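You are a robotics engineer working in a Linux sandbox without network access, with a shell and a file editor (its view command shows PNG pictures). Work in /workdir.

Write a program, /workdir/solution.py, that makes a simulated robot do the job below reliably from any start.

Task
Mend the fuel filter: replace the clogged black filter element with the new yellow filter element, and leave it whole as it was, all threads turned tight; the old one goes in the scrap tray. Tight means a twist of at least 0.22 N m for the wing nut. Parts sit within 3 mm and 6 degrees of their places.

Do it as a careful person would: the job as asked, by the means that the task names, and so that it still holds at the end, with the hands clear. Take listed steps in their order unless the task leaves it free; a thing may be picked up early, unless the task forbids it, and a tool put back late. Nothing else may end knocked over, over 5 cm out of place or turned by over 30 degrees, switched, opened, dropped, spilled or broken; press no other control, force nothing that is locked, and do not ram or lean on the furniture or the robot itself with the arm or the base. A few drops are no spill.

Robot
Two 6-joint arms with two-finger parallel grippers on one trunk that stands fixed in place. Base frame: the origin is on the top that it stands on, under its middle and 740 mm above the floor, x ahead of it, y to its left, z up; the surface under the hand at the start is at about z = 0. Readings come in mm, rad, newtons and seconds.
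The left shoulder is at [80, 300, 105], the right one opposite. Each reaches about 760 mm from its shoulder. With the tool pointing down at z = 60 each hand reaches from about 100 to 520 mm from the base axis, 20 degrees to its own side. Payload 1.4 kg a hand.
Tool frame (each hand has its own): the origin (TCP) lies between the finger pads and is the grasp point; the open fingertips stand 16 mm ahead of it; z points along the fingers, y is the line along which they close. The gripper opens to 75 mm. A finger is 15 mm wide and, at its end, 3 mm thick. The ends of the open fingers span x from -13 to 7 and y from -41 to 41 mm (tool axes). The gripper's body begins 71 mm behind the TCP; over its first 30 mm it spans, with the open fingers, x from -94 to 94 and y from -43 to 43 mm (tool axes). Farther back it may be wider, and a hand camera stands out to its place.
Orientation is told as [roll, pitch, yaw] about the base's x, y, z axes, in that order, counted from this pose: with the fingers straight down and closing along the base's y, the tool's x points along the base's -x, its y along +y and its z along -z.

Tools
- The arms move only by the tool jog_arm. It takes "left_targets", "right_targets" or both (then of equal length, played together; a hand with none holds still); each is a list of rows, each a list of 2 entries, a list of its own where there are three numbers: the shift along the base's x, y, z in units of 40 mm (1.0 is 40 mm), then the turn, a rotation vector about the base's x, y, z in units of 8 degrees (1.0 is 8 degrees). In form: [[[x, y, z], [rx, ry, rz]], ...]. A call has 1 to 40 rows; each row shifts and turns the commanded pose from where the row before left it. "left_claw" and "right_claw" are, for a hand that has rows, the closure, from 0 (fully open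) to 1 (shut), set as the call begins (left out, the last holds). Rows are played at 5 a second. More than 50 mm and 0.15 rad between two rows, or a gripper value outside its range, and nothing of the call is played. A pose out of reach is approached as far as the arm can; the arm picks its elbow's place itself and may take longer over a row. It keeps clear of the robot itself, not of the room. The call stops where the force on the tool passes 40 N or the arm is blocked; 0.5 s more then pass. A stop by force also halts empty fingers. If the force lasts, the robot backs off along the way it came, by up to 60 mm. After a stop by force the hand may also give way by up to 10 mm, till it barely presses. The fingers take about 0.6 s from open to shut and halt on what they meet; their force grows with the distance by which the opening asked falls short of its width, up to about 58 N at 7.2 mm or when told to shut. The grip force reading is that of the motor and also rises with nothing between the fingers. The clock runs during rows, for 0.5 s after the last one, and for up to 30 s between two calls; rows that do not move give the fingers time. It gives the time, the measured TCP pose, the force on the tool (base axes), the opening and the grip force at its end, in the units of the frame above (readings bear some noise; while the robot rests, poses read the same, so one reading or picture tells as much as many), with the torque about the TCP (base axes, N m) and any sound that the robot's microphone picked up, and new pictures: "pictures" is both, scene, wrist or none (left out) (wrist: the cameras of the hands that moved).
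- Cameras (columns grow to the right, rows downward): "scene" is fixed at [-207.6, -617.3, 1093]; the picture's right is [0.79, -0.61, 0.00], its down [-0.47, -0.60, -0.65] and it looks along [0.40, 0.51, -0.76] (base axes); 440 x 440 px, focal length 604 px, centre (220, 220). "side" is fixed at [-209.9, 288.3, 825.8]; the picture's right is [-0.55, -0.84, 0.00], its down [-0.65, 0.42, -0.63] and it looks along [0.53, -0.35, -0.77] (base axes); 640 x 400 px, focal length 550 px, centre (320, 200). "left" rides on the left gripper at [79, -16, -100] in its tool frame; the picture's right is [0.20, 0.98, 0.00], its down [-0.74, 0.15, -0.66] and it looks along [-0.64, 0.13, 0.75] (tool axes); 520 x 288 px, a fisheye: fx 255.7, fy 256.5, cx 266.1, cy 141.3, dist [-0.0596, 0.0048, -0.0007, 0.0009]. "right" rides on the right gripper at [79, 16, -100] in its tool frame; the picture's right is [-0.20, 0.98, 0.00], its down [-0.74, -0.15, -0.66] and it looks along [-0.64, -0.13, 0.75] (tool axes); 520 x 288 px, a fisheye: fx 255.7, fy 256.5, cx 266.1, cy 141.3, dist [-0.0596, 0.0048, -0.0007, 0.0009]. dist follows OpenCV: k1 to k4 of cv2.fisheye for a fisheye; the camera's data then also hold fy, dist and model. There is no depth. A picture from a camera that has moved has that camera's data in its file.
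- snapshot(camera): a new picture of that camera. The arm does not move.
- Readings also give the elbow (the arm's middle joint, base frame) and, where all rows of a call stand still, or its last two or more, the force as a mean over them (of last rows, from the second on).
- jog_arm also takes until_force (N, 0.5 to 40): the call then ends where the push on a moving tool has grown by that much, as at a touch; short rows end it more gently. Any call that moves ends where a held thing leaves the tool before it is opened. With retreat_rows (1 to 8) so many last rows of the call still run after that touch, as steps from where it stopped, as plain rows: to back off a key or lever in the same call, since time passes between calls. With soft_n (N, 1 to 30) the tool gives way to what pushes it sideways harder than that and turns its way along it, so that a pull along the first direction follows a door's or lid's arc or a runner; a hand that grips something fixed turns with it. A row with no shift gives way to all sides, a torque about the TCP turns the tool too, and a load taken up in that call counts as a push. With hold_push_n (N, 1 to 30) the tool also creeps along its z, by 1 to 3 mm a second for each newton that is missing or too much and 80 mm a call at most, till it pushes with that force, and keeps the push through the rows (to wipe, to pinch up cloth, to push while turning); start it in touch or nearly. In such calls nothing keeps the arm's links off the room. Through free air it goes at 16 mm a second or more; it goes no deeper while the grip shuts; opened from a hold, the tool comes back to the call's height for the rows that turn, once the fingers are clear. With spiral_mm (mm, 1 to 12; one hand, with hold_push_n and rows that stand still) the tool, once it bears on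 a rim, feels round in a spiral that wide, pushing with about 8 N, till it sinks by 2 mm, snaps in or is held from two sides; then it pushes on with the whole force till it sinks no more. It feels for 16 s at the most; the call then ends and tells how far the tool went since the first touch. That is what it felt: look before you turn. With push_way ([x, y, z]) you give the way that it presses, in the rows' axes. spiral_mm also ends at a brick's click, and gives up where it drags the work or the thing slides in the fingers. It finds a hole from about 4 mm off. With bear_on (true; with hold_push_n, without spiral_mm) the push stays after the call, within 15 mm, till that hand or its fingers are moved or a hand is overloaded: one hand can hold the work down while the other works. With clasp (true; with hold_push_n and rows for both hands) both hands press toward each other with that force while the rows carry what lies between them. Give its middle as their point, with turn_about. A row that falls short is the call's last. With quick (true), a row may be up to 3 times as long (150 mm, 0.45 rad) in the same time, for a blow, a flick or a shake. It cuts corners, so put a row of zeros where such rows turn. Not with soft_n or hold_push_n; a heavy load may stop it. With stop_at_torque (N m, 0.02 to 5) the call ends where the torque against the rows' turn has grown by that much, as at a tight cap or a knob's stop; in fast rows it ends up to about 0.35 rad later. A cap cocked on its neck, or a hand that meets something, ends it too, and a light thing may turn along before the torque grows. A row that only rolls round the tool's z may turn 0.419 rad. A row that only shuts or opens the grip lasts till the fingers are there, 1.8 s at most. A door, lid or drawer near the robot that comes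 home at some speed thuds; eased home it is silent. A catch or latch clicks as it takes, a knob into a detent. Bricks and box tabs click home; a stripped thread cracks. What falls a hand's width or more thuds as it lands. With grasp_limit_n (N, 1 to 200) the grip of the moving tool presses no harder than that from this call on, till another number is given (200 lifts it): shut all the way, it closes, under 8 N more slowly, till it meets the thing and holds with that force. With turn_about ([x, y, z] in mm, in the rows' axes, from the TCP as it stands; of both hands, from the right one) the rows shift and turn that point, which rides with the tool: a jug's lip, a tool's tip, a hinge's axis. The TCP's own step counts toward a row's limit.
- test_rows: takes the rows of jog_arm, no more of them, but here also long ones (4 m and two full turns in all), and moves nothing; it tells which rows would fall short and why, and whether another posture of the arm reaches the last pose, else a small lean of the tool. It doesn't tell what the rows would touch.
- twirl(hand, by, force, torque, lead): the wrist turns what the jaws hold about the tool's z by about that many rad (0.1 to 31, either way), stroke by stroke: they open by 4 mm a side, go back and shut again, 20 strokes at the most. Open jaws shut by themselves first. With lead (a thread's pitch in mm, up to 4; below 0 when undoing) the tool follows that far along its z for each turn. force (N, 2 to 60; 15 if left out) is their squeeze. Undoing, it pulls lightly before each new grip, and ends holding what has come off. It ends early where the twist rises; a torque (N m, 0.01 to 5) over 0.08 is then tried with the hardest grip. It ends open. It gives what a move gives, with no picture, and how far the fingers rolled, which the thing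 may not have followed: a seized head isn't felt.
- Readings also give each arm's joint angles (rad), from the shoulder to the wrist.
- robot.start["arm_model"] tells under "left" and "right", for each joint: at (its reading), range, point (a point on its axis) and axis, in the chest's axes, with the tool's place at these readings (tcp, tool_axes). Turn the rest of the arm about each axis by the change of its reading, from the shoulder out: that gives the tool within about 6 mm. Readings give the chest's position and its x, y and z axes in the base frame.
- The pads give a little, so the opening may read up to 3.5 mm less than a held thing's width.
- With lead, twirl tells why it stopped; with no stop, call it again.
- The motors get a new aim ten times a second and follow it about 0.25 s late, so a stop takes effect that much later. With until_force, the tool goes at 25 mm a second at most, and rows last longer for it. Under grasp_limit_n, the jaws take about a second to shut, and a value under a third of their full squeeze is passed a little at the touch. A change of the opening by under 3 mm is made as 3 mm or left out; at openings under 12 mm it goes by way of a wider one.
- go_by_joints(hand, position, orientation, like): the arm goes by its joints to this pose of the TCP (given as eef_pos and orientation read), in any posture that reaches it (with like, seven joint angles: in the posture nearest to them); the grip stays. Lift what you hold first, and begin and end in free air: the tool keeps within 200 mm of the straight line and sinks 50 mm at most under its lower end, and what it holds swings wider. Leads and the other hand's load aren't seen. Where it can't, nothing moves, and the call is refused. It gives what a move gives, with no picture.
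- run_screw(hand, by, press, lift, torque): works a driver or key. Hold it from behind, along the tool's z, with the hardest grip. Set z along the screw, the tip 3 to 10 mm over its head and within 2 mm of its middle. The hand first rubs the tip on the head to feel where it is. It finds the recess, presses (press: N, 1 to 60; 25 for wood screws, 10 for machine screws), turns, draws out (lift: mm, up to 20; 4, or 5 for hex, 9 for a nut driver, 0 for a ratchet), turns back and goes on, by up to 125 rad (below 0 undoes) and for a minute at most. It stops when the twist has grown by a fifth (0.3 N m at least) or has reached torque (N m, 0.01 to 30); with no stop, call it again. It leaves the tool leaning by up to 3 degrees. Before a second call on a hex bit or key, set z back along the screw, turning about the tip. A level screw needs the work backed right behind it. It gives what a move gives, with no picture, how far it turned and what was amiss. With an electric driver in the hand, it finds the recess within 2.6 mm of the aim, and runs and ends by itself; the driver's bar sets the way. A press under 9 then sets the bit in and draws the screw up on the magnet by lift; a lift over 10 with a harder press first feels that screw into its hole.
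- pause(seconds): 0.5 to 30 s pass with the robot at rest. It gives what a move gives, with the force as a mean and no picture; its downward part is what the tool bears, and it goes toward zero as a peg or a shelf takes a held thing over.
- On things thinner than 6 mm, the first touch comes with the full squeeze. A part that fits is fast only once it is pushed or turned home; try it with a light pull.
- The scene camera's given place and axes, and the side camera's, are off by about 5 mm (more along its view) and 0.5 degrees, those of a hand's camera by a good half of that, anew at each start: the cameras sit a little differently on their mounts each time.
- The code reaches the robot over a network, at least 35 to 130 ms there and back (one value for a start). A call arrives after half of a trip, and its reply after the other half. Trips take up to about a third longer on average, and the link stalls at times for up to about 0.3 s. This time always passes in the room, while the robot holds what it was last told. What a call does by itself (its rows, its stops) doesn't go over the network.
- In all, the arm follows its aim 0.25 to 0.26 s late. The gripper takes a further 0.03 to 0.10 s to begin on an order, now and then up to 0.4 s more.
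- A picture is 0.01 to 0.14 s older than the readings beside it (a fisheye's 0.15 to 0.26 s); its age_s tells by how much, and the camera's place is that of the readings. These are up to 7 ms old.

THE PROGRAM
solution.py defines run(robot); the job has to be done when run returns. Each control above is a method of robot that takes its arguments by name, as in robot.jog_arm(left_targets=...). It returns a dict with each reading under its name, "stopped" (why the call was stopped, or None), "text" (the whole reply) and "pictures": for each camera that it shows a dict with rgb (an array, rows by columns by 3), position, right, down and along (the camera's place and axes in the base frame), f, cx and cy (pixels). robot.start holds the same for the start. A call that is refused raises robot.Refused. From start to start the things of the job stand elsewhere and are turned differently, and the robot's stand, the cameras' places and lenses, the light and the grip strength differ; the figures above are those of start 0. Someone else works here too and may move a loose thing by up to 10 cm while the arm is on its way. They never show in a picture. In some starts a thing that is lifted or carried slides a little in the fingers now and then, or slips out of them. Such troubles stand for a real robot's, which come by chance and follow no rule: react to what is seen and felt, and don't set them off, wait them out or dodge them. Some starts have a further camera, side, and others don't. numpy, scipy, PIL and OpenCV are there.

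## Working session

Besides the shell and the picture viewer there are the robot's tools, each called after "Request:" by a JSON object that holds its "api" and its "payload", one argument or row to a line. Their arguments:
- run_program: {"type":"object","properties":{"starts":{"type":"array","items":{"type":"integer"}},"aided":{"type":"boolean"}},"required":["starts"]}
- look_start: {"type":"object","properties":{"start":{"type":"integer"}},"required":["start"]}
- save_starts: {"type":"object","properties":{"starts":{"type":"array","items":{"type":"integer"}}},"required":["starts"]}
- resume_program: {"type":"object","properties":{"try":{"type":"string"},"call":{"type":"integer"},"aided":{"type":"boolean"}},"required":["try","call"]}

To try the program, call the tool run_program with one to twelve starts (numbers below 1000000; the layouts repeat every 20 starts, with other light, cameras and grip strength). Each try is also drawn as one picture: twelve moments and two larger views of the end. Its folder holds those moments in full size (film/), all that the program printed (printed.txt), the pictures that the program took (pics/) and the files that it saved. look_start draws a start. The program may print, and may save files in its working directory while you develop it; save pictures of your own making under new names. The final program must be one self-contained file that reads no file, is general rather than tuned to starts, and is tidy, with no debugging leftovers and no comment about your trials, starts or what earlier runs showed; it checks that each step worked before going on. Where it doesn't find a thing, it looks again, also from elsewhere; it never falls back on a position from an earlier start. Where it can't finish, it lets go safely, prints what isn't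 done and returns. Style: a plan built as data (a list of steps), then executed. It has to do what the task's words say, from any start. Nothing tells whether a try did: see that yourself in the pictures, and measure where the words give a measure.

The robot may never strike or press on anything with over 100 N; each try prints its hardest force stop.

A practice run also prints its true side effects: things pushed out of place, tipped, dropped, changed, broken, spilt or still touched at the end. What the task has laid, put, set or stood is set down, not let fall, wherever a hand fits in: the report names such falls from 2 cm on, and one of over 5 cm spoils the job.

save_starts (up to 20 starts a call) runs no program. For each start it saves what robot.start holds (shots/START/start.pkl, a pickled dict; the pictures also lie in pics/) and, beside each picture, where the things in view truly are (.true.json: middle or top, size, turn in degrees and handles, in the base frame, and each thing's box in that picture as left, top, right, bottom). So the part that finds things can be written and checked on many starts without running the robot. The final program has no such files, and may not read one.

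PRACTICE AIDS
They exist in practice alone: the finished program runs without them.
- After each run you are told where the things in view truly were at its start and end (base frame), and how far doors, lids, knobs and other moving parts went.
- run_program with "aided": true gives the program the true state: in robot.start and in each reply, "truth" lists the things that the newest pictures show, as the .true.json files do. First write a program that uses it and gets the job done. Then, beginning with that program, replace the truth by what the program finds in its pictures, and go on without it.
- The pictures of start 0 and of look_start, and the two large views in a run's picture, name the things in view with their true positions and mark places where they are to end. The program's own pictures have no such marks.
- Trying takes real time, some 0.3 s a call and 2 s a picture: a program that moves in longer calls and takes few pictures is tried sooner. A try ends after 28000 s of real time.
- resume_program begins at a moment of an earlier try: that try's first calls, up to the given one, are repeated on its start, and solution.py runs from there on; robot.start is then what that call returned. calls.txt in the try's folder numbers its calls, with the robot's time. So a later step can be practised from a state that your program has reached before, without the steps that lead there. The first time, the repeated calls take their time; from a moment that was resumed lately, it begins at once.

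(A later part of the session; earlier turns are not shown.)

```bash
cd /workdir && cat src/60_job.py src/70_plan.py
```

```text
# --------------------------------------------------------------------------------------------- job

SEEN = 0.32
GLIMPSED = 0.21
CLEARLY_SEEN = 0.37
SQUEEZE = 30
HARDEST = 200
TWISTS = (0, 0.4, -0.4, 0.8, -0.8, 1.2, -1.2, 1.6, -1.6)
TIGHT = 0.42
NUT_GAPE, NUT_LEAN = 58, 0.05
Hold = namedtuple("Hold", "arm lean twists")
CRUISE = 75
OVER_STUD = STUD_TOP + 13


class Job:
    """The steps of the repair, and the skills that they share."""

    def __init__(self, robot):
        self.robot = robot
        self.arms = [Arm(robot, side) for side in ("left", "right")]
        self.bench = Bench([arm.foot for arm in self.arms])
        self.cameras = {name: np.zeros(3) for name in ("scene", "side") if name in robot.start["pictures"]}
        self.ready, self.views = [], []
        self.arm = self.held = self.lost = self.grasp = self.first_grasp = None

    # ---- looking

    def fixed_views(self):
        views = {}
        for name, shift in self.cameras.items():
            picture = self.robot.snapshot(camera=name)["pictures"][name]
            views[name] = View(picture, frame(shift) @ View.given_pose(picture))
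        return views

    def look(self):
        """A view from the working hand. It corrects the hand's pose and that of the part in it."""
        arm, bench = self.arm, self.bench
        view = arm.look()
        screens = bench.screens()[1:]
        if self.held:
            self.check_grasp(view)
            view.screens.append((KINDS[self.held].shape, arm.pose @ self.grasp))
        if norm((arm.pose[:3, 3] - bench.stud)[:2]) < 130 and arm.pose[2, 3] > 60:
            fit = arm.find_self(view, bench.landmark(), bench.base, screens)
            note('   self', dg(fit.step), '%.2f' % fit.score, fit.count)  #D
            view.anchored = fit.score >= 0.3
        return view

    def check_grasp(self, view):
        """See whether the held part has moved in the fingers."""
        kind, hand = KINDS[self.held], self.arm.pose
        axes = np.kron(np.eye(2), turn(self.arm.stance[1] * UP))
        near, far = (view.fit(kind.shape, hand @ self.first_grasp, axes @ spread(*s) @ axes.T, carry(hand, FINGERTIP))
                     for s in ((0.9, 0.5, 0.5, 0.005, 0.02, 0.1), (1.2, 0.5, 4, 0.005, kind.height / 700, 0.1)))
        points = visible_edges(kind.shape, carry(inv(near.pose), view.pose[:3, 3]))[0]
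        apart = norm(view.pixels(carry(near.pose, points)) - view.pixels(carry(far.pose, points)), axis=1).mean()
        fit = far if far.score > near.score + 0.08 and apart > 2.2 else near
        note('   grasp', dg(axes.T @ near.step), '%.2f' % near.score, dg(axes.T @ far.step), '%.2f %.1f' % (far.score, apart), off(self, self.held, fit.pose))  #D
        if fit.score > 0.25:
            self.grasp = inv(hand) @ fit.pose
            if fit is far:
                self.first_grasp = self.grasp

    def sight(self, name, slack, rise=1.0, enough=None):
        """Look for a thing within a few mm of where it is thought to be. Returns whether it is there."""
        kind, bench, view = KINDS[name], self.bench, self.look()
        prior = spread(slack, slack, rise, 0.005, 0.005, 0.1)
        fits = [view.fit(kind.shape, bench.at[name] @ upright((0, 0, 0), yaw), prior, screens=bench.screens(name))
                for yaw in (np.arange(-3, 4) * 0.17 if name == NUT else [0])]
        fit = max(fits, key=lambda f: f.score)
        note('   sight', name, dg(fit.step), '%.2f' % fit.score, fit.count, 'z %.2f yaw %.0f' % (fit.pose[2, 3], yaw_of(fit.pose) / DEG), off(self, name, fit.pose))  #D
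        seen = fit.score > (enough or (GLIMPSED if norm(fit.step[:2]) < 4 and kind.radius < 25 else SEEN))
        if seen:
            bench.at[name] = upright(fit.pose[:3, 3], yaw_of(fit.pose))
        return seen

    def sits_on_stud(self, name, enough):
        """Look whether a part has come to rest on top of the stack."""
        bench = self.bench
        bench.at[name][:3, 3] = bench.stud + resting_height(name) * UP
        seen = self.sight(name, 0.7, 1.5, enough) and bench.at[name][2, 3] > resting_height(name) - 3
        if seen:
            bench.stack.append(name)
        return seen

    def locate(self, name, views, centre, span):
        """Search pictures for a thing that stands within span of centre. Returns whether it was found."""
        bench = self.bench
        taken = [(bench.stud, 55)] + [(pose[:3, 3], KINDS[other].radius + 4)
                                      for other, pose in bench.at.items() if other not in (name, TRAY)]
        pose = search(views, KINDS[name], centre, span, 4, taken + [post[:2] for post in bench.robot_parts])
        note('  locate', name, pose is not None and off(self, name, pose))  #D
        if pose is not None:
            bench.at[name] = pose if name == TRAY else upright(bench.ground(pose[:3, 3]), yaw_of(pose))
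        return pose is not None

    def look_round(self, centre):
        """Views to all sides from high over the table, as near to centre as the hand easily gets."""
        arm, views = self.arm, []
        distance = np.clip(norm((centre - arm.foot)[:2]) - 50, 220, 350)
        tips = carry(upright(arm.foot, arm.bearing(centre)), (distance, 0, 140))
        tips[0] = np.clip(tips[0], 180, self.bench.stud[0] + 90)
        for twist in (-1.9, -0.95, 0, 0.95, 1.9):
            lean = arm.least_lean(tips, arm.bearing(tips) + twist)
            if lean is not None:
                self.travel(tips, arm.bearing(tips) + twist, lean)
                views.append(self.look())
        return views

    def find_again(self, name):
        """Search for a thing that is not where it was: near there first, then farther and with every camera."""
        bench, views = self.bench, []
        centre = bench.at.get(name, bench.base)[:3, 3]
        arms = [self.arm] if self.held else sorted(self.ready, key=lambda arm: norm(arm.foot - centre))
        for span, shifts in ((150, [(0, 0, 0)]), (350, [(60, 130, 0), (60, -130, 0)])):
            for arm in arms:
                self.use(arm)
                for shift in shifts:
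                    views += self.look_round(centre + shift)
                if self.locate(name, views + list(self.fixed_views().values()), centre, span):
                    return
        raise Trouble(f"the {name} is nowhere to be seen")

    # ---- moving

    def extent(self, pose, opening):
        """Points on the hand and under what it holds."""
        points = hand_points(opening)
        if self.held:
            disc = level_grid((0, 0), 36, 6).reshape(-1, 3)
            points = np.vstack([points, carry(self.grasp, disc[norm(disc, axis=1) < KINDS[self.held].radius + 3])])
        return carry(pose, points)

    def route(self, end, opening):
        """Poses from the hand's goal to a stance, passing over whatever stands between."""
        arm = self.arm
        start = np.r_[arm.stance]
        count = int(max(norm((end - start)[:2]) / 18, abs(end - start)[3:].max() / 0.11)) + 2
        way = np.linspace(start, end, count)
        way[1:-1, 2] = min(start[2], end[2])
        floor = CRUISE if norm((end - start)[:2]) > 30 else 0
        for w in way:
            points = self.extent(hand_pose(w[:3], *w[3:]), opening)
            w[2] += max(self.bench.overlap(points, 10), floor - points[:, 2].min())
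        way[:, 2] = np.minimum(np.maximum.accumulate(way[:, 2]), np.maximum.accumulate(way[::-1, 2])[::-1])
        way[:, 2] = cv2.dilate(way[:, 2].copy(), np.ones((3, 1))).ravel()
        for w in way:
            w[4] = arm.least_lean(w[:3], w[3], w[4]) or w[4]
        return [hand_pose(w[:3], *w[3:]) for w in [*way, end]]

    def travel(self, tips, yaw, lean, opening=None):
        arm = self.arm
        for _ in range(2):
            whole = arm.move(*self.route(np.r_[tips, yaw, lean], max(arm.opening, opening or 0)), opening=opening)
            if arm.reply["stopped"]:
                raise Trouble(f"the {arm.side} arm was stopped: {arm.reply['stopped']}")
            if whole or norm(arm.stance[0] - tips) < 8:
                return
        raise Trouble(f"the {arm.side} hand does not get to {np.round(tips)}")

    @staticmethod
    def resting_stance(arm):
        yaw = 0.2 * np.sign(arm.foot[1])
        return carry(upright(arm.foot, yaw), (215, 0, 150)), yaw, 0.05

    def rest(self):
        if self.arm:
            self.travel(*self.resting_stance(self.arm))

    def use(self, arm):
        """Make this the working arm; the other one gets out of the way."""
        if arm is not self.arm:
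            self.rest()
            self.arm = arm

    @staticmethod
    def grip_pose(name, foot, yaw, lean):
        return hand_pose(foot + (KINDS[name].hold + 7 * np.sin(abs(lean))) * UP, yaw, lean)

    @staticmethod
    def gape(name):
        return min(KINDS[name].width + 26, FULL_OPENING)

    def free_twist(self, arm, name, foot, lean, twists=TWISTS):
        """The first twist of the hand with which it can take or leave a part there, or None."""
        bench = self.bench
        rise = (OVER_STUD if bench.on_stud(foot) else CRUISE + 5) - foot[2]
        cramped = any(norm((foot - centre)[:2]) < 200 for centre, _, _ in bench.robot_parts)
        for twist in twists:
            pose = self.grip_pose(name, foot, arm.bearing(foot) + twist, lean)
            points = carry(pose, hand_points(self.gape(name)))
            if not bench.on_stud(foot) and bench.overlap(points, 7, [name] + [TRAY] * int(bench.in_tray(foot))):
                continue
            if arm.reaches(pose) and arm.reaches(raised(pose, rise)):
                if not cramped or arm.keeps_off_robot(raised(pose, rise), frame((-6, 0, -6)) @ pose):
                    return twist
        return None

    def choose_hold(self, name, sites, arms, leans=LEANS):
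        """The arm, the lean and, for each site (foot, allowed twists), the twist to hold a part with."""
        best, least = None, np.inf
        for lean in leans:
            for arm in arms:
                stretch = max(norm((foot - arm.foot)[:2]) for foot, _ in sites)
                cost, twists = abs(lean) + 0.07 * (arm is not self.arm) + 0.003 * max(stretch - 430, 0), []
                for foot, allowed in sites:
                    if cost < least:
                        twists.append(self.free_twist(arm, name, foot, lean, allowed(arm)))
                        cost += np.inf if twists[-1] is None else 0.3 * abs(twists[-1])
                if cost < least:
                    best, least = Hold(arm, lean, twists), cost
        return best

    def site_of(self, name):
        """Where a part is, and the twists with which an arm may take it."""
        pose = self.bench.at[name]
        foot = pose[:3, 3]
        if name == NUT:
            return foot, lambda arm: sorted(wrapped(yaw_of(pose) - arm.bearing(foot) + np.array([0, np.pi])), key=abs)
        return foot, lambda arm: TWISTS

    # ---- taking and leaving

    @property
    def held_lean(self):
        """The lean of the hand at which the held part stands upright."""
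        return np.arctan2(-self.grasp[0, 2], -self.grasp[2, 2])

    @property
    def lowest(self):
        """The height of the held part's foot, or of the empty fingertips."""
        return self.lowest_at(self.arm.pose)

    def lowest_at(self, pose):
        return (pose @ self.grasp)[2, 3] if self.held else carry(pose, FINGERTIP)[2] - 7 * abs(pose[2, 0])

    def bring_to(self, height, pace=5.0):
        self.arm.lift(height - self.lowest_at(self.arm.goal), pace)

    def carry_over(self, place):
        """Carry the held part to a safe height over a place."""
        arm, lean = self.arm, self.held_lean
        yaw = arm.bearing(place) + (self.free_twist(arm, self.held, place, lean) or 0.0)
        foot = np.r_[place[:2], OVER_STUD if self.bench.on_stud(place) else CRUISE]
        self.travel(foot - (hand_pose((0, 0, 0), yaw, lean) @ self.grasp)[:3, 3], yaw, lean)

    def close_on(self, name, force):
        arm, kind = self.arm, KINDS[name]
        arm.grip(force)
        note('  grip', name, arm.opening, arm.reading('grasp_force'))  #D
        if not kind.width - 4 < arm.opening < kind.width + (0.1 if name == WASHER else 2):
            arm.open(self.gape(name))
            raise Trouble(f"the fingers missed the {name}")

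    def take_over(self, name):
        """From now on the part goes with the hand. The pads have centred and squared it."""
        grasp = inv(self.arm.pose) @ self.bench.at.pop(name)
        grasp = motion(np.r_[0, 0, 0, np.cross(grasp[:3, 2], grasp[:3, 2] * [1, 0, 1])], FINGERTIP) @ grasp
        grasp[1, 3] = 0
        self.held, self.grasp, self.first_grasp = name, grasp, grasp
        self.arm.gripped = self.arm.opening
        if name in self.bench.stack:
            self.bench.stack.remove(name)

    def reach_for(self, name, goal):
        """Bring the open fingers over a part, held so that it can be put at goal if there is such a hold.
        Returns the hand's yaw and lean."""
        bench, kind = self.bench, KINDS[name]
        for _ in range(4):
            foot = bench.at[name][:3, 3]
            sites = [self.site_of(name), (goal, lambda arm: TWISTS)]
            hold = self.choose_hold(name, sites, self.ready, LEANS[:8])
            if hold is None:
                self.rest()
                hold = (self.choose_hold(name, sites, self.ready, LEANS[:8])
                        or self.choose_hold(name, sites[:1], self.ready, np.r_[LEANS[:12], -LEANS[:10]][::2]))
            if hold is None:
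                raise Trouble(f"no hand gets at the {name}")
            note('  hold', hold.arm.side, round(hold.lean, 2), np.round(hold.twists, 1))  #D
            self.use(hold.arm)
            yaw = hold.arm.bearing(foot) + hold.twists[0]
            if name in bench.stack:
                self.travel(bench.stud + (max(STUD_TOP, foot[2] + kind.height) + 12) * UP, yaw, hold.lean, self.gape(name))
                if not self.look().anchored:
                    raise Trouble("the filter is not to be seen under the hand")
                return yaw, hold.lean
            self.travel(foot + (kind.height + 18) * UP, yaw, hold.lean, self.gape(name))
            if not self.sight(name, 5):
                self.find_again(name)
            elif norm(bench.at[name][:3, 3] - foot) < 10:
                return yaw, hold.lean
        raise Trouble(f"the {name} is not where it was seen")

    def pick(self, name, goal):
        """Shut the fingers on a part on the stud or on the table."""
        bench, kind = self.bench, KINDS[name]
        yaw, lean = self.reach_for(name, goal)
        arm, foot, loose = self.arm, bench.at[name][:3, 3], name not in bench.stack
        pose = self.grip_pose(name, foot, yaw, lean)
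        arm.move(raised(pose, arm.goal[2, 3] - pose[2, 3]), pose, pace=8)
        if loose and kind.hold < 10 and not any(norm((point - foot)[:2]) < 20 for point in arm.felt):
            ground = bench.ground(foot)
            self.bear_down(ground[2])
            if abs(ground[2] - self.lowest) < 7:
< truncated lines 308-383 >
...ame), site], self.ready, LEANS[:8:2])
            if hold:
                note('  spot', spot)  #D
                return spot
        raise Trouble(f"there is no room for the {name}")

    def park(self):
        """Stand the held part on bare table."""
        for doubts_left in (2, 1, 0):
            spot = self.parking_spot(self.held)
            self.carry_over(spot)
            clutter = self.look().clutter(spot, KINDS[self.held].radius + 12)
            note('  clutter %.3f' % clutter)  #D
            if clutter < 0.06 or not doubts_left:
                return self.set_down(spot)
            self.bench.shunned.append(spot)

    def straighten(self):
        """Lean the hand so that the held part is upright, turning about its foot."""
        _, yaw, lean = self.arm.stance
        goal = self.arm.goal
        if abs(lean - self.held_lean) > 0.015:
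            step = np.r_[0, 0, 0, turn(yaw * UP) @ [0, lean - self.held_lean, 0]]
            self.arm.move(motion(step, (goal @ self.grasp)[:3, 3]) @ goal, start=goal)

    def centre_on_stud(self):
        """Bring the hole of the held part over the stud, by sight."""
        arm, bore = self.arm, KINDS[self.held].bore * UP
        arm.nudge(bob=3)
        arm.aim = arm.read
        for _ in range(5):
            hole = carry(self.look().pose @ inv(arm.mount) @ self.grasp, bore)
            miss = (self.bench.stud - hole) * [1, 1, 0]
            note('  miss', miss)  #D
            if norm(miss) < 0.65:
                return
            arm.nudge(miss - 0.3 * miss / norm(miss), bob=3)

    def thread_on(self):
        """Get the held part over the tip of the stud."""
        arm, entry = self.arm, STUD_TOP - KINDS[self.held].bore
        for _ in range(3):
            self.bring_to(entry + 5)
            self.centre_on_stud()
            self.bring_to(entry - 6, pace=2)
            note('  first %.2f' % (self.lowest - entry))  #D
            arm.nudge(size=2.5, bob=0)
            note('  enter %.2f' % (self.lowest - entry), arm.reading('contact_force'), (arm.read - arm.aim)[:3, 3])  #D
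            if self.lowest > entry - 3:
                arm.jog(np.zeros((2, 6)), hold_push_n=6, spiral_mm=5, push_way=[0, 0, -1])
                note('  spiral %.2f' % (self.lowest - entry))  #D
            if self.lowest < entry - 3:
                return
        raise Trouble(f"the {self.held} does not go onto the stud")

    # ---- the nut

    def hover_over_stud(self, opening):
        tips, yaw = self.bench.stud + (STUD_TOP + 26) * UP, self.arm.bearing(self.bench.stud)
        self.travel(tips, yaw, self.arm.least_lean(tips, yaw, 0.15) or 0.15, opening)

    def approach_nut(self):
        """Bring the nearer hand over the nut."""
        self.use(min(self.ready, key=lambda arm: norm(arm.foot - self.bench.stud)))
        self.hover_over_stud(NUT_GAPE)

    def see_nut(self):
        """Find how high the nut is on the stud, and how it is turned."""
        bench = self.bench
        if not self.sight(NUT, 0.3):
            raise Trouble("the wing nut is not to be seen on the stud")
        bench.at[NUT][:2, 3] = bench.stud[:2]
        return bench.at[NUT][2, 3]

    def stroke(self, way, force, press=0.0, swing=0.14, **options):
        """Take the nut by its hub and turn it by up to half a turn; way 1 undoes it. The fingers stay shut.
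        Returns whether the stroke ran to its end."""
        arm, nut = self.arm, self.bench.at[NUT]
        foot = nut[:3, 3]
        bearing = arm.bearing(foot)
        first = bearing + wrapped(yaw_of(nut) - bearing + 0.23 * way, np.pi) - 0.23 * way
        last = bearing + way * np.pi / 2
        tips, yaw, leaning = arm.stance
        arm.move(*[hand_pose(tips, y, leaning) for y in np.linspace(yaw, first, 10)[1:]],
                 swing=0.4, quick=True)
        arm.move(self.grip_pose(NUT, foot, first, NUT_LEAN), pace=8)
        arm.settle(self.grip_pose(NUT, foot, first, NUT_LEAN))
        self.close_on(NUT, force)
        before = arm.pose
        turns = np.linspace(0, last - first, 2 + int(abs(last - first) / 0.13))[1:]
        whole = arm.move(*[self.grip_pose(NUT, foot + (PITCH * t / (2 * np.pi) - press) * UP, first + t, NUT_LEAN)
                           for t in turns], swing=swing, **options)
        turned = wrapped(yaw_of(arm.pose) - yaw_of(before) - turns[-1] / 2) + turns[-1] / 2
        note('  stroke %.0f of %.0f' % (turned / DEG, turns[-1] / DEG), arm.reading('wrist_torque'), dg(step_between(arm.aim, arm.read)), arm.opening)  #D
        self.bench.at[NUT] = upright(foot + PITCH * turned / (2 * np.pi) * UP, yaw_of(nut) + turned)
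        return whole

    def comes_off(self):
        """Pull lightly at the gripped nut."""
        before = self.arm.pose[2, 3]
        self.arm.lift(6, pace=2, rest=2)
        note('  pull %.2f' % (self.arm.pose[2, 3] - before))  #D
        if self.arm.pose[2, 3] - before > 3:
            self.bench.at[NUT] = raised(self.bench.at[NUT], self.arm.pose[2, 3] - before)
            return True
        self.arm.lift(-6)
        return False

    def bears_twist(self):
        """Turn the gripped nut on in small steps. Returns whether it comes to hold the twist of a tight nut."""
        arm, before = self.arm, self.arm.pose
        arm.grip(HARDEST)
        for _ in range(20):
            goal = arm.goal
            arm.move(motion(np.r_[0, 0, 0, -0.035 * UP], carry(goal, FINGERTIP)) @ goal, start=goal)
            note('   twist', arm.reading('wrist_torque'), '%.1f' % (yaw_of(arm.pose) / DEG), arm.opening)  #D
            if arm.reading("wrist_torque")[2] > TIGHT:
                break
        nut = self.bench.at[NUT]
        self.bench.at[NUT] = upright(nut[:3, 3], yaw_of(nut) + wrapped(yaw_of(arm.pose) - yaw_of(before)))
        return arm.reading("wrist_torque")[2] > TIGHT

    # ---- after a trouble

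    def retrieve(self, name):
        """Find out where a part has landed: back on the stud, or on the table."""
        bench = self.bench
        last = bench.at[name][:3, 3].copy()
        if norm((last - bench.stud)[:2]) < 25:
            self.hover_over_stud(FULL_OPENING)
            if self.sits_on_stud(name, CLEARLY_SEEN):
                return
        bench.at[name][:3, 3] = bench.ground(last)
        self.find_again(name)

    def free_hand(self):
        """Leave the working hand empty, open and clear of things. A held part is stood on the table."""
        arm, name = self.arm, self.held
        if name and arm.gripped:
            self.lift_clear()
            self.park()
        elif arm:
            if name:
                pose = arm.pose @ self.grasp
                self.bench.at[name], self.held, self.lost = upright(pose[:3, 3], yaw_of(pose)), None, name
            arm.open(max(arm.opening, 45))
            if self.lowest < CRUISE:
                self.bring_to(CRUISE, pace=12)

    def recover(self):
        """Get to a state from which a step can begin anew."""
        self.free_hand()
        if self.lost:
            self.retrieve(self.lost)
            self.lost = None

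    # ---- the steps

    def find_filter(self):
        """Find the filter with the fixed cameras. Where the arms hide it, they move and their cameras look too."""
        views = {name: View(self.robot.start["pictures"][name]) for name in self.cameras}
        places = {}
        for swing in (0.2, 0.7, -0.3, None):
            for name, view in views.items():
                pose = search([view], KINDS[FILTER], (300, 0), 380, 4)
                if pose is not None and (name in self.cameras or not places):
                    places[name] = pose
            if places or swing is None:
                break
            for arm in self.arms:
                side = np.sign(arm.foot[1])
                arm.move(hand_pose(carry(upright(arm.foot, side * swing), (240, 0, 155)), -1.3 * side))
            views = {**self.fixed_views(), **{arm.side: arm.look() for arm in self.arms}}
        if not places:
            raise Trouble("the filter is nowhere to be seen")
        first = next(iter(places.values()))
        places = {name: pose for name, pose in places.items() if norm(pose[:3, 3] - first[:3, 3]) < 60}
        centre = np.mean([pose[:3, 3] for pose in places.values()], axis=0)
        self.bench.place_filter(upright(centre, np.angle(sum(np.exp(2j * yaw_of(p)) for p in places.values())) / 2))
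        for name in self.cameras.keys() & places.keys():
            self.cameras[name] = centre - places[name][:3, 3]
        for arm in self.arms:
            arm.doubt_landmark(centre, 16 / len(places), 1.5 * DEG)
            arm.move(hand_pose(*self.resting_stance(arm)))
        note('  filter', centre, yaw_of(self.bench.base) / DEG, tr('filter lid'), self.cameras)  #D

    def learn_arms(self):
        """Each arm that reaches the filter views it from several sides, and so learns its own errors."""
        stud = self.bench.stud
        for arm in sorted(self.arms, key=lambda a: -norm(a.foot - stud)):
            bearing = arm.bearing(stud)
            if arm in self.ready or not arm.reaches(hand_pose(stud + 160 * UP, bearing, 0.55)):
                continue
            self.use(arm)
            over = upright(stud, bearing)
            self.travel(carry(over, (-100, 0, 155)), bearing, 0.05)
            prior = spread(3, 3, 3, *[0.3 * DEG] * 3)
            for opening in (75, 25, 55):
                arm.open(opening)
                prior = arm.find_fingers(arm.look(), prior)
            views = []
            for ahead, height, twist in ((-100, 155, 0), (-55, 150, 0), (0, 165, 0), (0, 144, 1.4), (0, 144, -1.4),
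                                         (0, 144, 0)):
                tips = carry(over, (ahead, 0, height))
                lean = arm.least_lean(tips, bearing + twist, 0.05)
                if lean is not None and (ahead or any(view.anchored for view in views)):
                    self.travel(tips, bearing + twist, lean)
                    views.append(self.look())
            views = [view for view in views if view.anchored]
            if len(views) < 3:
                raise Trouble(f"the {arm.side} hand's camera does not find the filter")
            self.ready.insert(0, arm)
            self.views += views

    def find(self, name):
        if not self.locate(name, self.views + list(self.fixed_views().values()), self.bench.stud, 340):
            self.find_again(name)

    def unscrew(self):
        if NUT not in self.bench.stack:
            return
        self.approach_nut()
        for count in range(40):
            height = self.see_nut()
            self.stroke(1, HARDEST if count < 2 else SQUEEZE)
            if height > KINDS[NUT].seat + 5.5 and self.comes_off():
                self.take_over(NUT)
                return
            self.arm.open(NUT_GAPE)
        raise Trouble("the wing nut does not come off")

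    def lay_aside(self, name):
        if name in self.bench.stack:
            self.pick(name, self.parking_spot(name))
        if self.held:
            self.lift_clear()
            self.park()

    def scrap(self, name):
        bench = self.bench
        for _ in range(4):
            if name in bench.at and bench.in_tray(bench.at[name][:3, 3]):
                return
            spot = bench.ground(bench.at[TRAY][:3, 3])
            self.take(name, spot)
            self.carry_over(spot)
            if not self.sight(TRAY, 4):
                self.find_again(TRAY)
            elif norm((bench.at[TRAY][:3, 3] - spot)[:2]) < 8:
                self.set_down(spot)
        raise Trouble("the scrap tray is not where it was seen")

    def put_on(self, name):
        bench = self.bench
        if name in bench.stack and bench.at[name][2, 3] < resting_height(name) + 3:
            return
        place = bench.stud + resting_height(name) * UP
        self.take(name, place)
        self.carry_over(place)
        self.look()
        self.straighten()
        self.thread_on()
        self.bear_down(place[2])
        if self.lowest > place[2] + 3:
            self.arm.nudge()
        if self.lowest > place[2] + 8:
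            raise Trouble(f"the {name} does not go down to its seat")
        self.let_go()
        if not self.sits_on_stud(name, GLIMPSED):
            self.lost = name
            raise Trouble(f"the {name} is not to be seen on its seat")
        if bench.at[name][2, 3] > place[2] + 3:
            raise Trouble(f"the {name} sits too high")

    def tighten(self):
        self.approach_nut()
        seat = KINDS[NUT].seat
        for _ in range(26):
            height = self.see_nut()
            if height > seat + 1.6:
                free = self.stroke(-1, SQUEEZE, press=2.0 * (height > seat + 5.5), stop_at_torque=TIGHT)
            else:
                free = self.stroke(-1, HARDEST, swing=0.05, stop_at_torque=TIGHT)
            tight = not free and self.bears_twist()
            self.arm.open(NUT_GAPE)
            if tight and self.see_nut() < seat + 2:
                return
            if tight:
                self.stroke(1, HARDEST)
                self.arm.open(NUT_GAPE)
        raise Trouble("the wing nut does not get tight")


# -------------------------------------------------------------------------------------------- plan

Step = namedtuple("Step", "words action arguments", defaults=[()])
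PLAN = [
    Step("find the filter", Job.find_filter),
    Step("take the hands' bearings from the filter", Job.learn_arms),
    Step("find the scrap tray", Job.find, [TRAY]),
    Step("find the new element", Job.find, [NEW]),
    Step("unscrew the wing nut", Job.unscrew),
    *[Step(f"lay the {name} aside", Job.lay_aside, [name]) for name in (NUT, WASHER, LID, SPRING)],
    Step("put the old element in the scrap tray", Job.scrap, [OLD]),
    *[Step(f"put the {name} on the stud", Job.put_on, [name]) for name in (NEW, SPRING, LID, WASHER, NUT)],
    Step("turn the wing nut tight", Job.tighten),
    Step("take the hands away", Job.rest),
]
RETREAT = [Step("let go safely", Job.free_hand), PLAN[-1]]
ATTEMPTS = 5


def attempt(job, step):
    """Do a step, with a new beginning after each trouble. Returns whether it got done."""
    for number in range(ATTEMPTS):
        try:
            if number:
                job.recover()
            step.action(job, *step.arguments)
            return True
        except (Trouble, job.robot.Refused) as trouble:
            note('TROUBLE', trouble)  #D
            print(f"Trouble in '{step.words}': {trouble}")
    return False


def run(robot):
    job = Job(robot)
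    for number, step in enumerate(PLAN):
        note('STEP', step.words)  #D
        if not attempt(job, step):
            job.lost = None
            for last_step in RETREAT:
                attempt(job, last_step)
            print("Not done:", "; ".join(left.words for left in PLAN[number:]))
            return
    print("Done: the filter has its new element, the wing nut is tight, the old element is in the scrap tray.")
```

```bash
cd /workdir && sed -n 300,390p src/60_job.py
```

```text
        yaw, lean = self.reach_for(name, goal)
        arm, foot, loose = self.arm, bench.at[name][:3, 3], name not in bench.stack
        pose = self.grip_pose(name, foot, yaw, lean)
        arm.move(raised(pose, arm.goal[2, 3] - pose[2, 3]), pose, pace=8)
        if loose and kind.hold < 10 and not any(norm((point - foot)[:2]) < 20 for point in arm.felt):
            ground = bench.ground(foot)
            self.bear_down(ground[2])
            if abs(ground[2] - self.lowest) < 7:
                arm.learn_height(ground[2] - self.lowest)
            bench.at[name][:3, 3] = ground
            arm.lift(kind.hold + 1 + (arm.read - arm.aim)[2, 3])
            self.sight(name, 3, 0.3)
            pose = self.grip_pose(name, bench.at[name][:3, 3], yaw, lean)
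            arm.move(pose)
        arm.settle(pose)
        if loose and not self.sight(name, 1.5, 0.5, enough=GLIMPSED):
            raise Trouble(f"the {name} is not between the fingers")
        self.close_on(name, SQUEEZE)
        self.take_over(name)

    def lift_clear(self):
        clear = OVER_STUD if self.bench.on_stud(carry(self.arm.pose @ self.grasp, (0, 0, 0))) else 16
        for _ in range(3):
            self.bring_to(max(clear, self.lowest))
            self.look()
            if self.lowest > clear - 8:
                return
        raise Trouble(f"the {self.held} does not come up")

    def take(self, name, goal):
        """Lift a part in such a way that it can be put at goal. From an awkward place it is first stood elsewhere."""
        for _ in range(2):
            if self.held != name:
                self.pick(name, goal)
            self.lift_clear()
            if self.free_twist(self.arm, name, goal, self.held_lean + 0.04 * self.bench.on_stud(goal)) is not None:
                return
            self.park()
        raise Trouble(f"no hand can take the {name} to its place")

    def bear_down(self, height):
        """Lower the held part, or the empty fingers, till they bear on what is at about that height."""
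        self.bring_to(height - 1, pace=3)
        for _ in range(6):
            before = self.lowest
            self.arm.lift(-2, rest=2)
            note('   down %.2f %.2f' % (before, self.lowest), self.arm.reading('mean force'), (self.arm.read - self.arm.aim)[:3, 3])  #D
            if before - self.lowest < 0.6:
                return

    def let_go(self):
        """Ease off, open the fingers and draw them up from the part."""
        arm, name = self.arm, self.held
        arm.lift(0.7 * (arm.read - arm.aim)[2, 3])
        pose = arm.pose @ self.grasp
        self.bench.at[name], self.held = upright(pose[:3, 3], yaw_of(pose)), None
        arm.open(self.gape(name))
        arm.lift(KINDS[name].height - KINDS[name].hold + 12, pace=10)

    def set_down(self, spot):
        """Stand the held part on the spot under it, and see that it stands."""
        name, arm = self.held, self.arm
        self.straighten()
        self.bring_to(spot[2] + 15, pace=12)
        self.bear_down(spot[2])
        self.look()
        if abs(spot[2] - self.lowest) > 7.5:
            self.bench.shunned.append(spot)
            raise Trouble(f"the {name} does not come down flat")
        arm.learn_height(spot[2] - self.lowest)
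        self.let_go()
        self.bench.at[name][2, 3] = spot[2]
        if not self.sight(name, 2, 0.5):
            self.lost = name
            raise Trouble(f"the {name} does not stand where it was put")

    def parking_spot(self, name):
        """A free place for a part that a hand can take it to."""
        for spot in self.bench.free_spots(name, self.views):
            site = (spot, lambda arm: TWISTS[:5])
            if self.held:
                hold = self.choose_hold(name, [site], [self.arm], [self.held_lean])
            else:
                hold = self.choose_hold(name, [self.site_of(name), site], self.ready, LEANS[:8:2])
            if hold:
                note('  spot', spot)  #D
                return spot
        raise Trouble(f"there is no room for the {name}")

    def park(self):
        """Stand the held part on bare table."""
```

```bash
cd /workdir && cat src/40_arm.py src/50_bench.py
```

```text
# --------------------------------------------------------------------------------------------- arm

FULL_OPENING = 75.0
ELBOW, WRIST = 2, 3
FINGERTIP = np.array([0.0, 0.0, 16.0])
HAND_WEIGHT_AT = np.array([-40.0, 0.0, -110.0])
LEANS = np.arange(0.05, 0.71, 0.05)


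def hand_pose(tips, yaw, lean=0.0):
    """The tool pose with the fingertips at tips, facing yaw, the fingers leaning ahead by lean."""
    axes = turn(yaw * UP) @ turn([0, -lean, 0]) @ FINGERS_DOWN
    return frame(np.asarray(tips, float) - axes @ FINGERTIP, axes)


class Arm:
    """One arm, moved in true poses. It keeps a running estimate of the errors of its readings:
    joint zeros (6), sag under weight (4), the pose of its foot (6) and of its fingers (6)."""

    def __init__(self, robot, side):
        self.robot, self.side = robot, side
        model = robot.start["arm_model"][side]
        self.used = [i for i, axis in enumerate(model["axis"]) if any(axis)]
        self.zero, self.limits, self.points, self.axes = (
            np.array(model[key], float)[self.used] for key in ("at", "range", "point", "axis"))
        self.axes /= norm(self.axes, axis=1, keepdims=True)
        self.chest = frame(robot.start["chest position"], np.transpose(robot.start["chest axes"]))
        self.tool = frame(model["tcp"], Rotation.from_matrix(np.transpose(model["tool_axes"])).as_matrix())
        self.foot = carry(self.chest, self.points[0]) * [1, 1, 0]
        self.errors = np.r_[np.zeros(6), np.array([0.35, 0.85, 1, 1]) * DEG, np.zeros(12)]
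        self.doubt = spread(*np.array([0.5, 0.8, 0.8, 3, 1.5, 2.5, 0.4, 0.3, 2, 2]) * DEG,
                            8, 6, 4, 0.8 * DEG, 0.8 * DEG, 1 * DEG, 0.4, 0.4, 1, *[0.2 * DEG] * 3)
        self.reply = self.joints = self.read = self.opening = self.gripped = None
        self.felt = []
        self.take_in(robot.start)
        self.aim = self.read
        self.mount = inv(self.read) @ View.given_pose(robot.start["pictures"][side])

    def take_in(self, reply):
        self.reply = reply
        self.joints = np.array(self.reading("joint angles"))[self.used]
        axes = Rotation.from_euler("xyz", self.reading("orientation")).as_matrix() @ FINGERS_DOWN
        self.read = frame(self.reading("eef_pos"), axes)
        self.opening = self.reading("gripper_width")

    def reading(self, name):
        return self.reply[f"{self.side}_{name}"]

    def forward(self, joints):
        """The tool pose as it is read at these joint angles, and its Jacobian."""
        pose, points, axes = self.chest, [], []
        for point, axis, angle in zip(self.points, self.axes, joints - self.zero):
            points.append(carry(pose, point))
            axes.append(pose[:3, :3] @ axis)
            pose = pose @ motion(np.r_[0, 0, 0, axis * angle], point)
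        pose = pose @ self.tool
        return pose, np.c_[np.cross(axes, pose[:3, 3] - points), axes].T

    def truly(self, joints):
        """The true tool pose at these joint angles, and its Jacobian by the errors."""
        pose, slope = self.forward(joints)
        load = -(slope[:3].T + np.cross(slope[3:].T, pose[:3, :3] @ HAND_WEIGHT_AT))[1:5, 2] / 300
        e = self.errors
        pose, slope = self.forward(joints + e[:6] + np.r_[0, e[6:10] * load, 0])
        pose = motion(e[10:16], self.foot) @ pose @ frame(e[16:19], turn(e[19:]))
        by_foot = np.eye(6)
        by_foot[:3, 3:] = np.cross(np.eye(3), pose[:3, 3] - self.foot).T
        return pose, np.c_[slope, slope[:, 1:5] * load, by_foot, np.kron(np.eye(2), pose[:3, :3])]

    @property
    def pose(self):
        return self.truly(self.joints)[0] @ inv(self.forward(self.joints)[0]) @ self.read

    @property
    def goal(self):
        """The true pose that the arm is pulling toward."""
        pose = self.pose
        return motion(step_between(self.read, self.aim), pose[:3, 3]) @ pose

    @property
    def stance(self):
        """The fingertips, yaw and lean of the goal."""
        goal = self.goal
        bearing = self.bearing(goal[:3, 3])
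        return carry(goal, FINGERTIP), bearing + wrapped(yaw_of(goal) + np.pi - bearing), np.arcsin(-goal[2, 0])

    def bearing(self, point):
        return np.arctan2(point[1] - self.foot[1], point[0] - self.foot[0])

    def solve(self, pose, joints=None):
        """The joint angles for a true pose, or None."""
        if joints is None:
            bearing = self.bearing(pose[:3, 3])
            roll = wrapped(yaw_of(pose) + np.pi - bearing)
            joints = np.array([bearing * self.axes[0, 2], 0.3, 1.5, 1.2, np.pi / 2, roll * self.axes[5, 2]])
        for _ in range(15):
            now, slope = self.truly(joints)
            miss = step_between(now, pose)
            if norm(miss * [1, 1, 1, 200, 200, 200]) < 0.03:
                return wrapped(joints)
            change = np.linalg.lstsq(slope[:, :6], miss, rcond=None)[0]
            joints = joints + change / max(1, abs(change).max() / 0.5)
        return None

    def reaches(self, pose, margin=0.03):
        joints = self.solve(pose)
        return (joints is not None and joints[ELBOW] > 0.6
                and (joints > self.limits[:, 0] + margin).all() and (joints < self.limits[:, 1] - margin).all())

    @staticmethod
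    def rows(steps):
        return [[(step[:3] / 40).tolist(), (step[3:] / (8 * DEG)).tolist()] for step in steps]

    def keeps_off_robot(self, *poses):
        """Whether the arm can be at these poses without meeting the robot's own body."""
        aims = [self.aim, *map(self.aim_for, poses)]
        rows = self.rows(map(step_between, aims, aims[1:]))
        return "body" not in self.robot.test_rows(**{f"{self.side}_targets": rows})["text"]

    def least_lean(self, tips, yaw, wanted=0.0):
        """The lean nearest to the wanted one with which the hand gets there, or None."""
        leans = [wanted] + sorted(LEANS, key=lambda lean: abs(lean - wanted))
        return next((lean for lean in leans if self.reaches(hand_pose(tips, yaw, lean))), None)

    def jog(self, steps, opening=None, **options):
        """Play steps (shift in mm, turn in rad). Returns whether they all ran as given."""
        if opening is not None:
            options[f"{self.side}_claw"] = float(np.clip(1 - opening / FULL_OPENING, 0, 1))
        for first in range(0, len(steps), 40):
            batch = np.array(steps[first:first + 40], float)
            self.take_in(self.robot.jog_arm(**{f"{self.side}_targets": self.rows(batch)}, **options))
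            for step in batch:
                self.aim = motion(step, self.aim[:3, 3]) @ self.aim
            cut_short = self.reply["stopped"] or "out of reach" in self.reply["text"]
            if cut_short or "hold_push_n" in options or "soft_n" in options:
                self.aim = self.read
            if self.gripped and self.opening < self.gripped - 4:
                self.gripped = None
                raise Trouble("a part slipped out of the fingers")
            if cut_short:
                return False
        return True

    def aim_for(self, pose):
        """The pose to command for a true one. Where the wrist would be at its end, the hand tips outward a little."""
        outward = turn(self.bearing(pose[:3, 3]) * UP) @ [0, -1, 0]
        for _ in range(8):
            joints = self.solve(pose)
            excess = 0.1 if joints is None else joints[WRIST] - self.limits[WRIST, 1] + 0.015
            if excess < 0.004:
                return self.forward(joints)[0]
            pose = motion(np.r_[0, 0, 0, 0.6 * excess * outward], carry(pose, FINGERTIP)) @ pose
        raise Trouble(f"the {self.side} hand does not reach {pose[:3, 3].round()}")

    def move(self, *poses, pace=20.0, swing=0.12, rest=1, start=None, **options):
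        """Go through true poses on straight lines, by at most pace mm and swing rad a row."""
        steps, last = [], self.aim if start is None else self.aim_for(start)
        for aim in map(self.aim_for, poses):
            step = step_between(last, aim)
            count = int(max(norm(step[:3]) / pace, norm(step[3:]) / swing)) + 1
            steps += [step / count] * count
            last = aim
        return self.jog(steps + [np.zeros(6)] * rest, **options)

    def lift(self, height, pace=5.0, **options):
        """Go straight up, or down."""
        goal = self.goal
        heights = np.linspace(0, height, 2 + int(abs(height) / 25))[1:]
        return self.move(*[raised(goal, h) for h in heights], pace=pace, start=goal, **options)

    def nudge(self, shift=(0, 0, 0), size=3.0, bob=1.0):
        """A small, exact shift. It ends in a shrinking circle, which frees the joints from their friction."""
        share = np.arange(12) / 12
        circle = np.r_[(1 - share) * np.exp(6j * np.pi * share), 0, 0]
        offsets = np.c_[size * circle.real, size * circle.imag, bob * circle.real] + shift
        return self.jog(np.c_[np.diff(offsets, axis=0, prepend=0), np.zeros_like(offsets)])

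    def settle(self, pose):
        """Work off what the soft joints have left between the hand and a pose."""
        self.nudge()
        self.aim = self.read
        miss = step_between(self.pose, pose)[:3]
        if norm(miss) > 7:
            raise Trouble(f"something is in the way of the {self.side} hand")
        for tolerance in (0.7, 1.2):
            if norm(miss) > tolerance:
                self.nudge(miss)
                miss = step_between(self.pose, pose)[:3]
        note('   settled', miss)  #D

    def grip(self, force):
        self.jog(np.zeros((2, 6)), opening=0, grasp_limit_n=force)

    def open(self, opening):
        self.gripped = None
        self.jog(np.zeros((2, 6)), opening=opening, grasp_limit_n=200)

    def look(self):
        """A picture from the hand's camera, taken at rest."""
        self.jog(np.zeros((1, 6)), pictures="wrist")
        pose = self.pose
        return View(self.reply["pictures"][self.side], pose @ self.mount, [(finger_bodies(self.opening), pose)])

    def find_fingers(self, view, prior):
        """Correct the camera's place on the hand by the fingers' outline. Returns the doubt left."""
        own = View(view.lens, self.mount)
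        fit = own.fit(finger_outline(self.opening, self.mount[:3, 3]), np.eye(4), prior, self.mount[:3, 3])
        if fit.score < 0.5:
            return prior
        self.mount = inv(fit.pose) @ self.mount
        return inv(inv(prior) + fit.information)

    def find_self(self, view, shape, pose, screens=()):
        """Correct a view's pose by a fixed shape that it shows, and learn from that."""
        hand, slope = self.pose, self.truly(self.joints)[1]
        play = (slope[:, :6] @ spread(*np.array([0.09, 0.04, 0.04, 0.06, 0.08, 0.1]) * DEG) @ slope[:, :6].T
                + spread(0.2, 0.2, 0.2, *[0.05 * DEG] * 3))
        prior = slope @ self.doubt @ slope.T + play
        fit = view.fit(shape, pose, prior, hand[:3, 3], screens)
        if fit.score < 0.3 or fit.count < 40:
            return fit
        correction = inv(motion(fit.step, hand[:3, 3]))
        view.pose = correction @ view.pose
        view.screens = [(body, correction @ at) for body, at in view.screens]
        gain = self.doubt @ slope.T @ inv(prior)
        for _ in range(1 if norm(fit.step[3:]) < DEG else 2):
            self.errors = self.errors + gain @ step_between(self.pose, correction @ hand)
        self.doubt = self.doubt - gain @ (prior - inv(inv(prior) + fit.information)) @ gain.T
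        return fit

    def doubt_landmark(self, point, shift, yaw):
        """Allow for the error in the place and turn of what the arm will take its bearings from."""
        slope = np.zeros((len(self.errors), 3))
        slope[10:12, :2] = np.eye(2)
        slope[10:16, 2] = np.r_[np.cross(UP, self.foot - point), UP]
        self.doubt = self.doubt + slope @ spread(shift, shift, yaw) @ slope.T

    def learn_height(self, rise):
        """Take in that a touch has shown the hand to be higher than thought by rise."""
        slope = self.truly(self.joints)[1][2]
        gain = self.doubt @ slope / (slope @ self.doubt @ slope + 0.5 ** 2)
        self.errors = self.errors + gain * rise
        self.doubt = self.doubt - np.outer(gain, slope @ self.doubt)
        self.felt.append(carry(self.pose, FINGERTIP))
        note('   height %.1f' % rise)  #D


# ------------------------------------------------------------------------------------------- bench

def hand_points(opening):
    """Points all over the underside of a hand, in the tool frame."""
    fingers = [(x, side * (opening / 2 + y), z) for side in (-1, 1)
               for z, back, thick in ((16, -7, 3), (3, -18, 5), (-11, -30, 8), (-25, -42, 13), (-40, -53, 20),
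                                      (-55, -66, 26))
               for x in np.linspace(back, 7, 5) for y in (0, thick)]
    body = [(x, y, -71) for x in np.linspace(-94, 94, 14) for y in np.linspace(-48, 48, 8)]
    camera = [(x, y, -92) for x in (100, 115) for y in np.linspace(-45, 45, 7)]
    return np.array(fingers + body + camera)


class Bench:
    """What is known of the filter and of the things round it."""

    def __init__(self, feet):
        self.robot_parts = [(np.zeros(3), 45, 70)] + [(foot, 55, 140) for foot in feet]
        self.base = None
        self.stack = [OLD, SPRING, LID, WASHER, NUT]
        self.at = {}
        self.shunned = []

    @property
    def stud(self):
        return self.base[:3, 3]

    def place_filter(self, base):
        self.base = base
        self.at.update({name: raised(base, KINDS[name].seat) for name in self.stack})

    def on_stud(self, point):
        return norm((point - self.stud)[:2]) < 10

    def in_tray(self, point):
        return TRAY in self.at and abs(carry(inv(self.at[TRAY]), point)[:2]).max() < 52

    def ground(self, point):
        """The place under a point where a thing would stand."""
        return np.r_[point[:2], TRAY_FLOOR * self.in_tray(point)]

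    def landmark(self):
        """The filter's base with what is known to sit exactly on it."""
        exact = [name for name in self.stack if name != NUT and not norm(self.at[name][:2, 3] - self.stud[:2])]
        return BASE + [Placed(KINDS[name].shape, frame(KINDS[name].seat * UP)) for name in exact]

    def screens(self, but=None):
        return [(BASE, self.base)] + [(KINDS[name].shape, pose) for name, pose in self.at.items() if name != but]

    def posts(self, but=()):
        """Everything as upright cylinders: (centre, radius, top)."""
        own = [(self.stud, radius, top) for radius, top in ((50, 10), (34, 44), (5, STUD_TOP))]
        own += [(carry(self.base, (46 * a, 36 * b, 0)), 20, 16) for a, b in CORNERS]
        own += [(carry(self.base, (46 * a, 0, 0)), 16, 35) for a in (-1, 1)]
        things = [(pose[:3, 3], KINDS[name].radius, pose[2, 3] + KINDS[name].height)
                  for name, pose in self.at.items() if name not in but]
        return self.robot_parts + own + things

    def overlap(self, points, margin, but=()):
        """By how much these points have to rise to clear everything by margin."""
        rise = 0.0
        for centre, radius, top in self.posts(but):
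            over = norm(points[:, :2] - centre[:2], axis=1) < radius + margin
            rise = max(rise, (top + margin - points[over, 2]).max(initial=0))
        return rise

    def free_spots(self, name, views):
        """Places on bare table where a part can wait, best first: near the filter, on the robot's side of it,
        away from the tray."""
        grid = level_grid(self.stud, 330, 3)
        busy = [np.where(view.contains(view.pixels(grid)), abs(view.level_edges(grid)) > 0.5, 1.0) for view in views]
        busy = np.min([cv2.blur(share, (25, 25)) for share in busy], 0)[::5, ::5].ravel()
        spots = grid[::5, ::5].reshape(-1, 3)
        circles = [post[:2] for post in self.posts([name])] + [(spot, 45) for spot in self.shunned]
        gap = np.min([norm(spots[:, :2] - c[:2], axis=1) - r for c, r in circles], 0) - KINDS[name].radius
        from_robot = np.min([norm(spots - centre, axis=1) for centre, _, _ in self.robot_parts], 0)
        away, to_tray = spots - self.stud, self.at[TRAY][:3, 3] - self.stud
        cost = (norm(away, axis=1) + 500 * busy + 3 * (40 - gap).clip(0) + 2 * away[:, 0].clip(0)
                + 2 * (away @ to_tray / norm(to_tray)).clip(0) + 2 * (170 - from_robot).clip(0))
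        fit = (gap > 18) & (busy < 0.15) & (from_robot > 115) & (spots[:, 0] > 70) & (away[:, 0] < 110)
        return [spots[i] for i in np.argsort(cost) if fit[i]]
```

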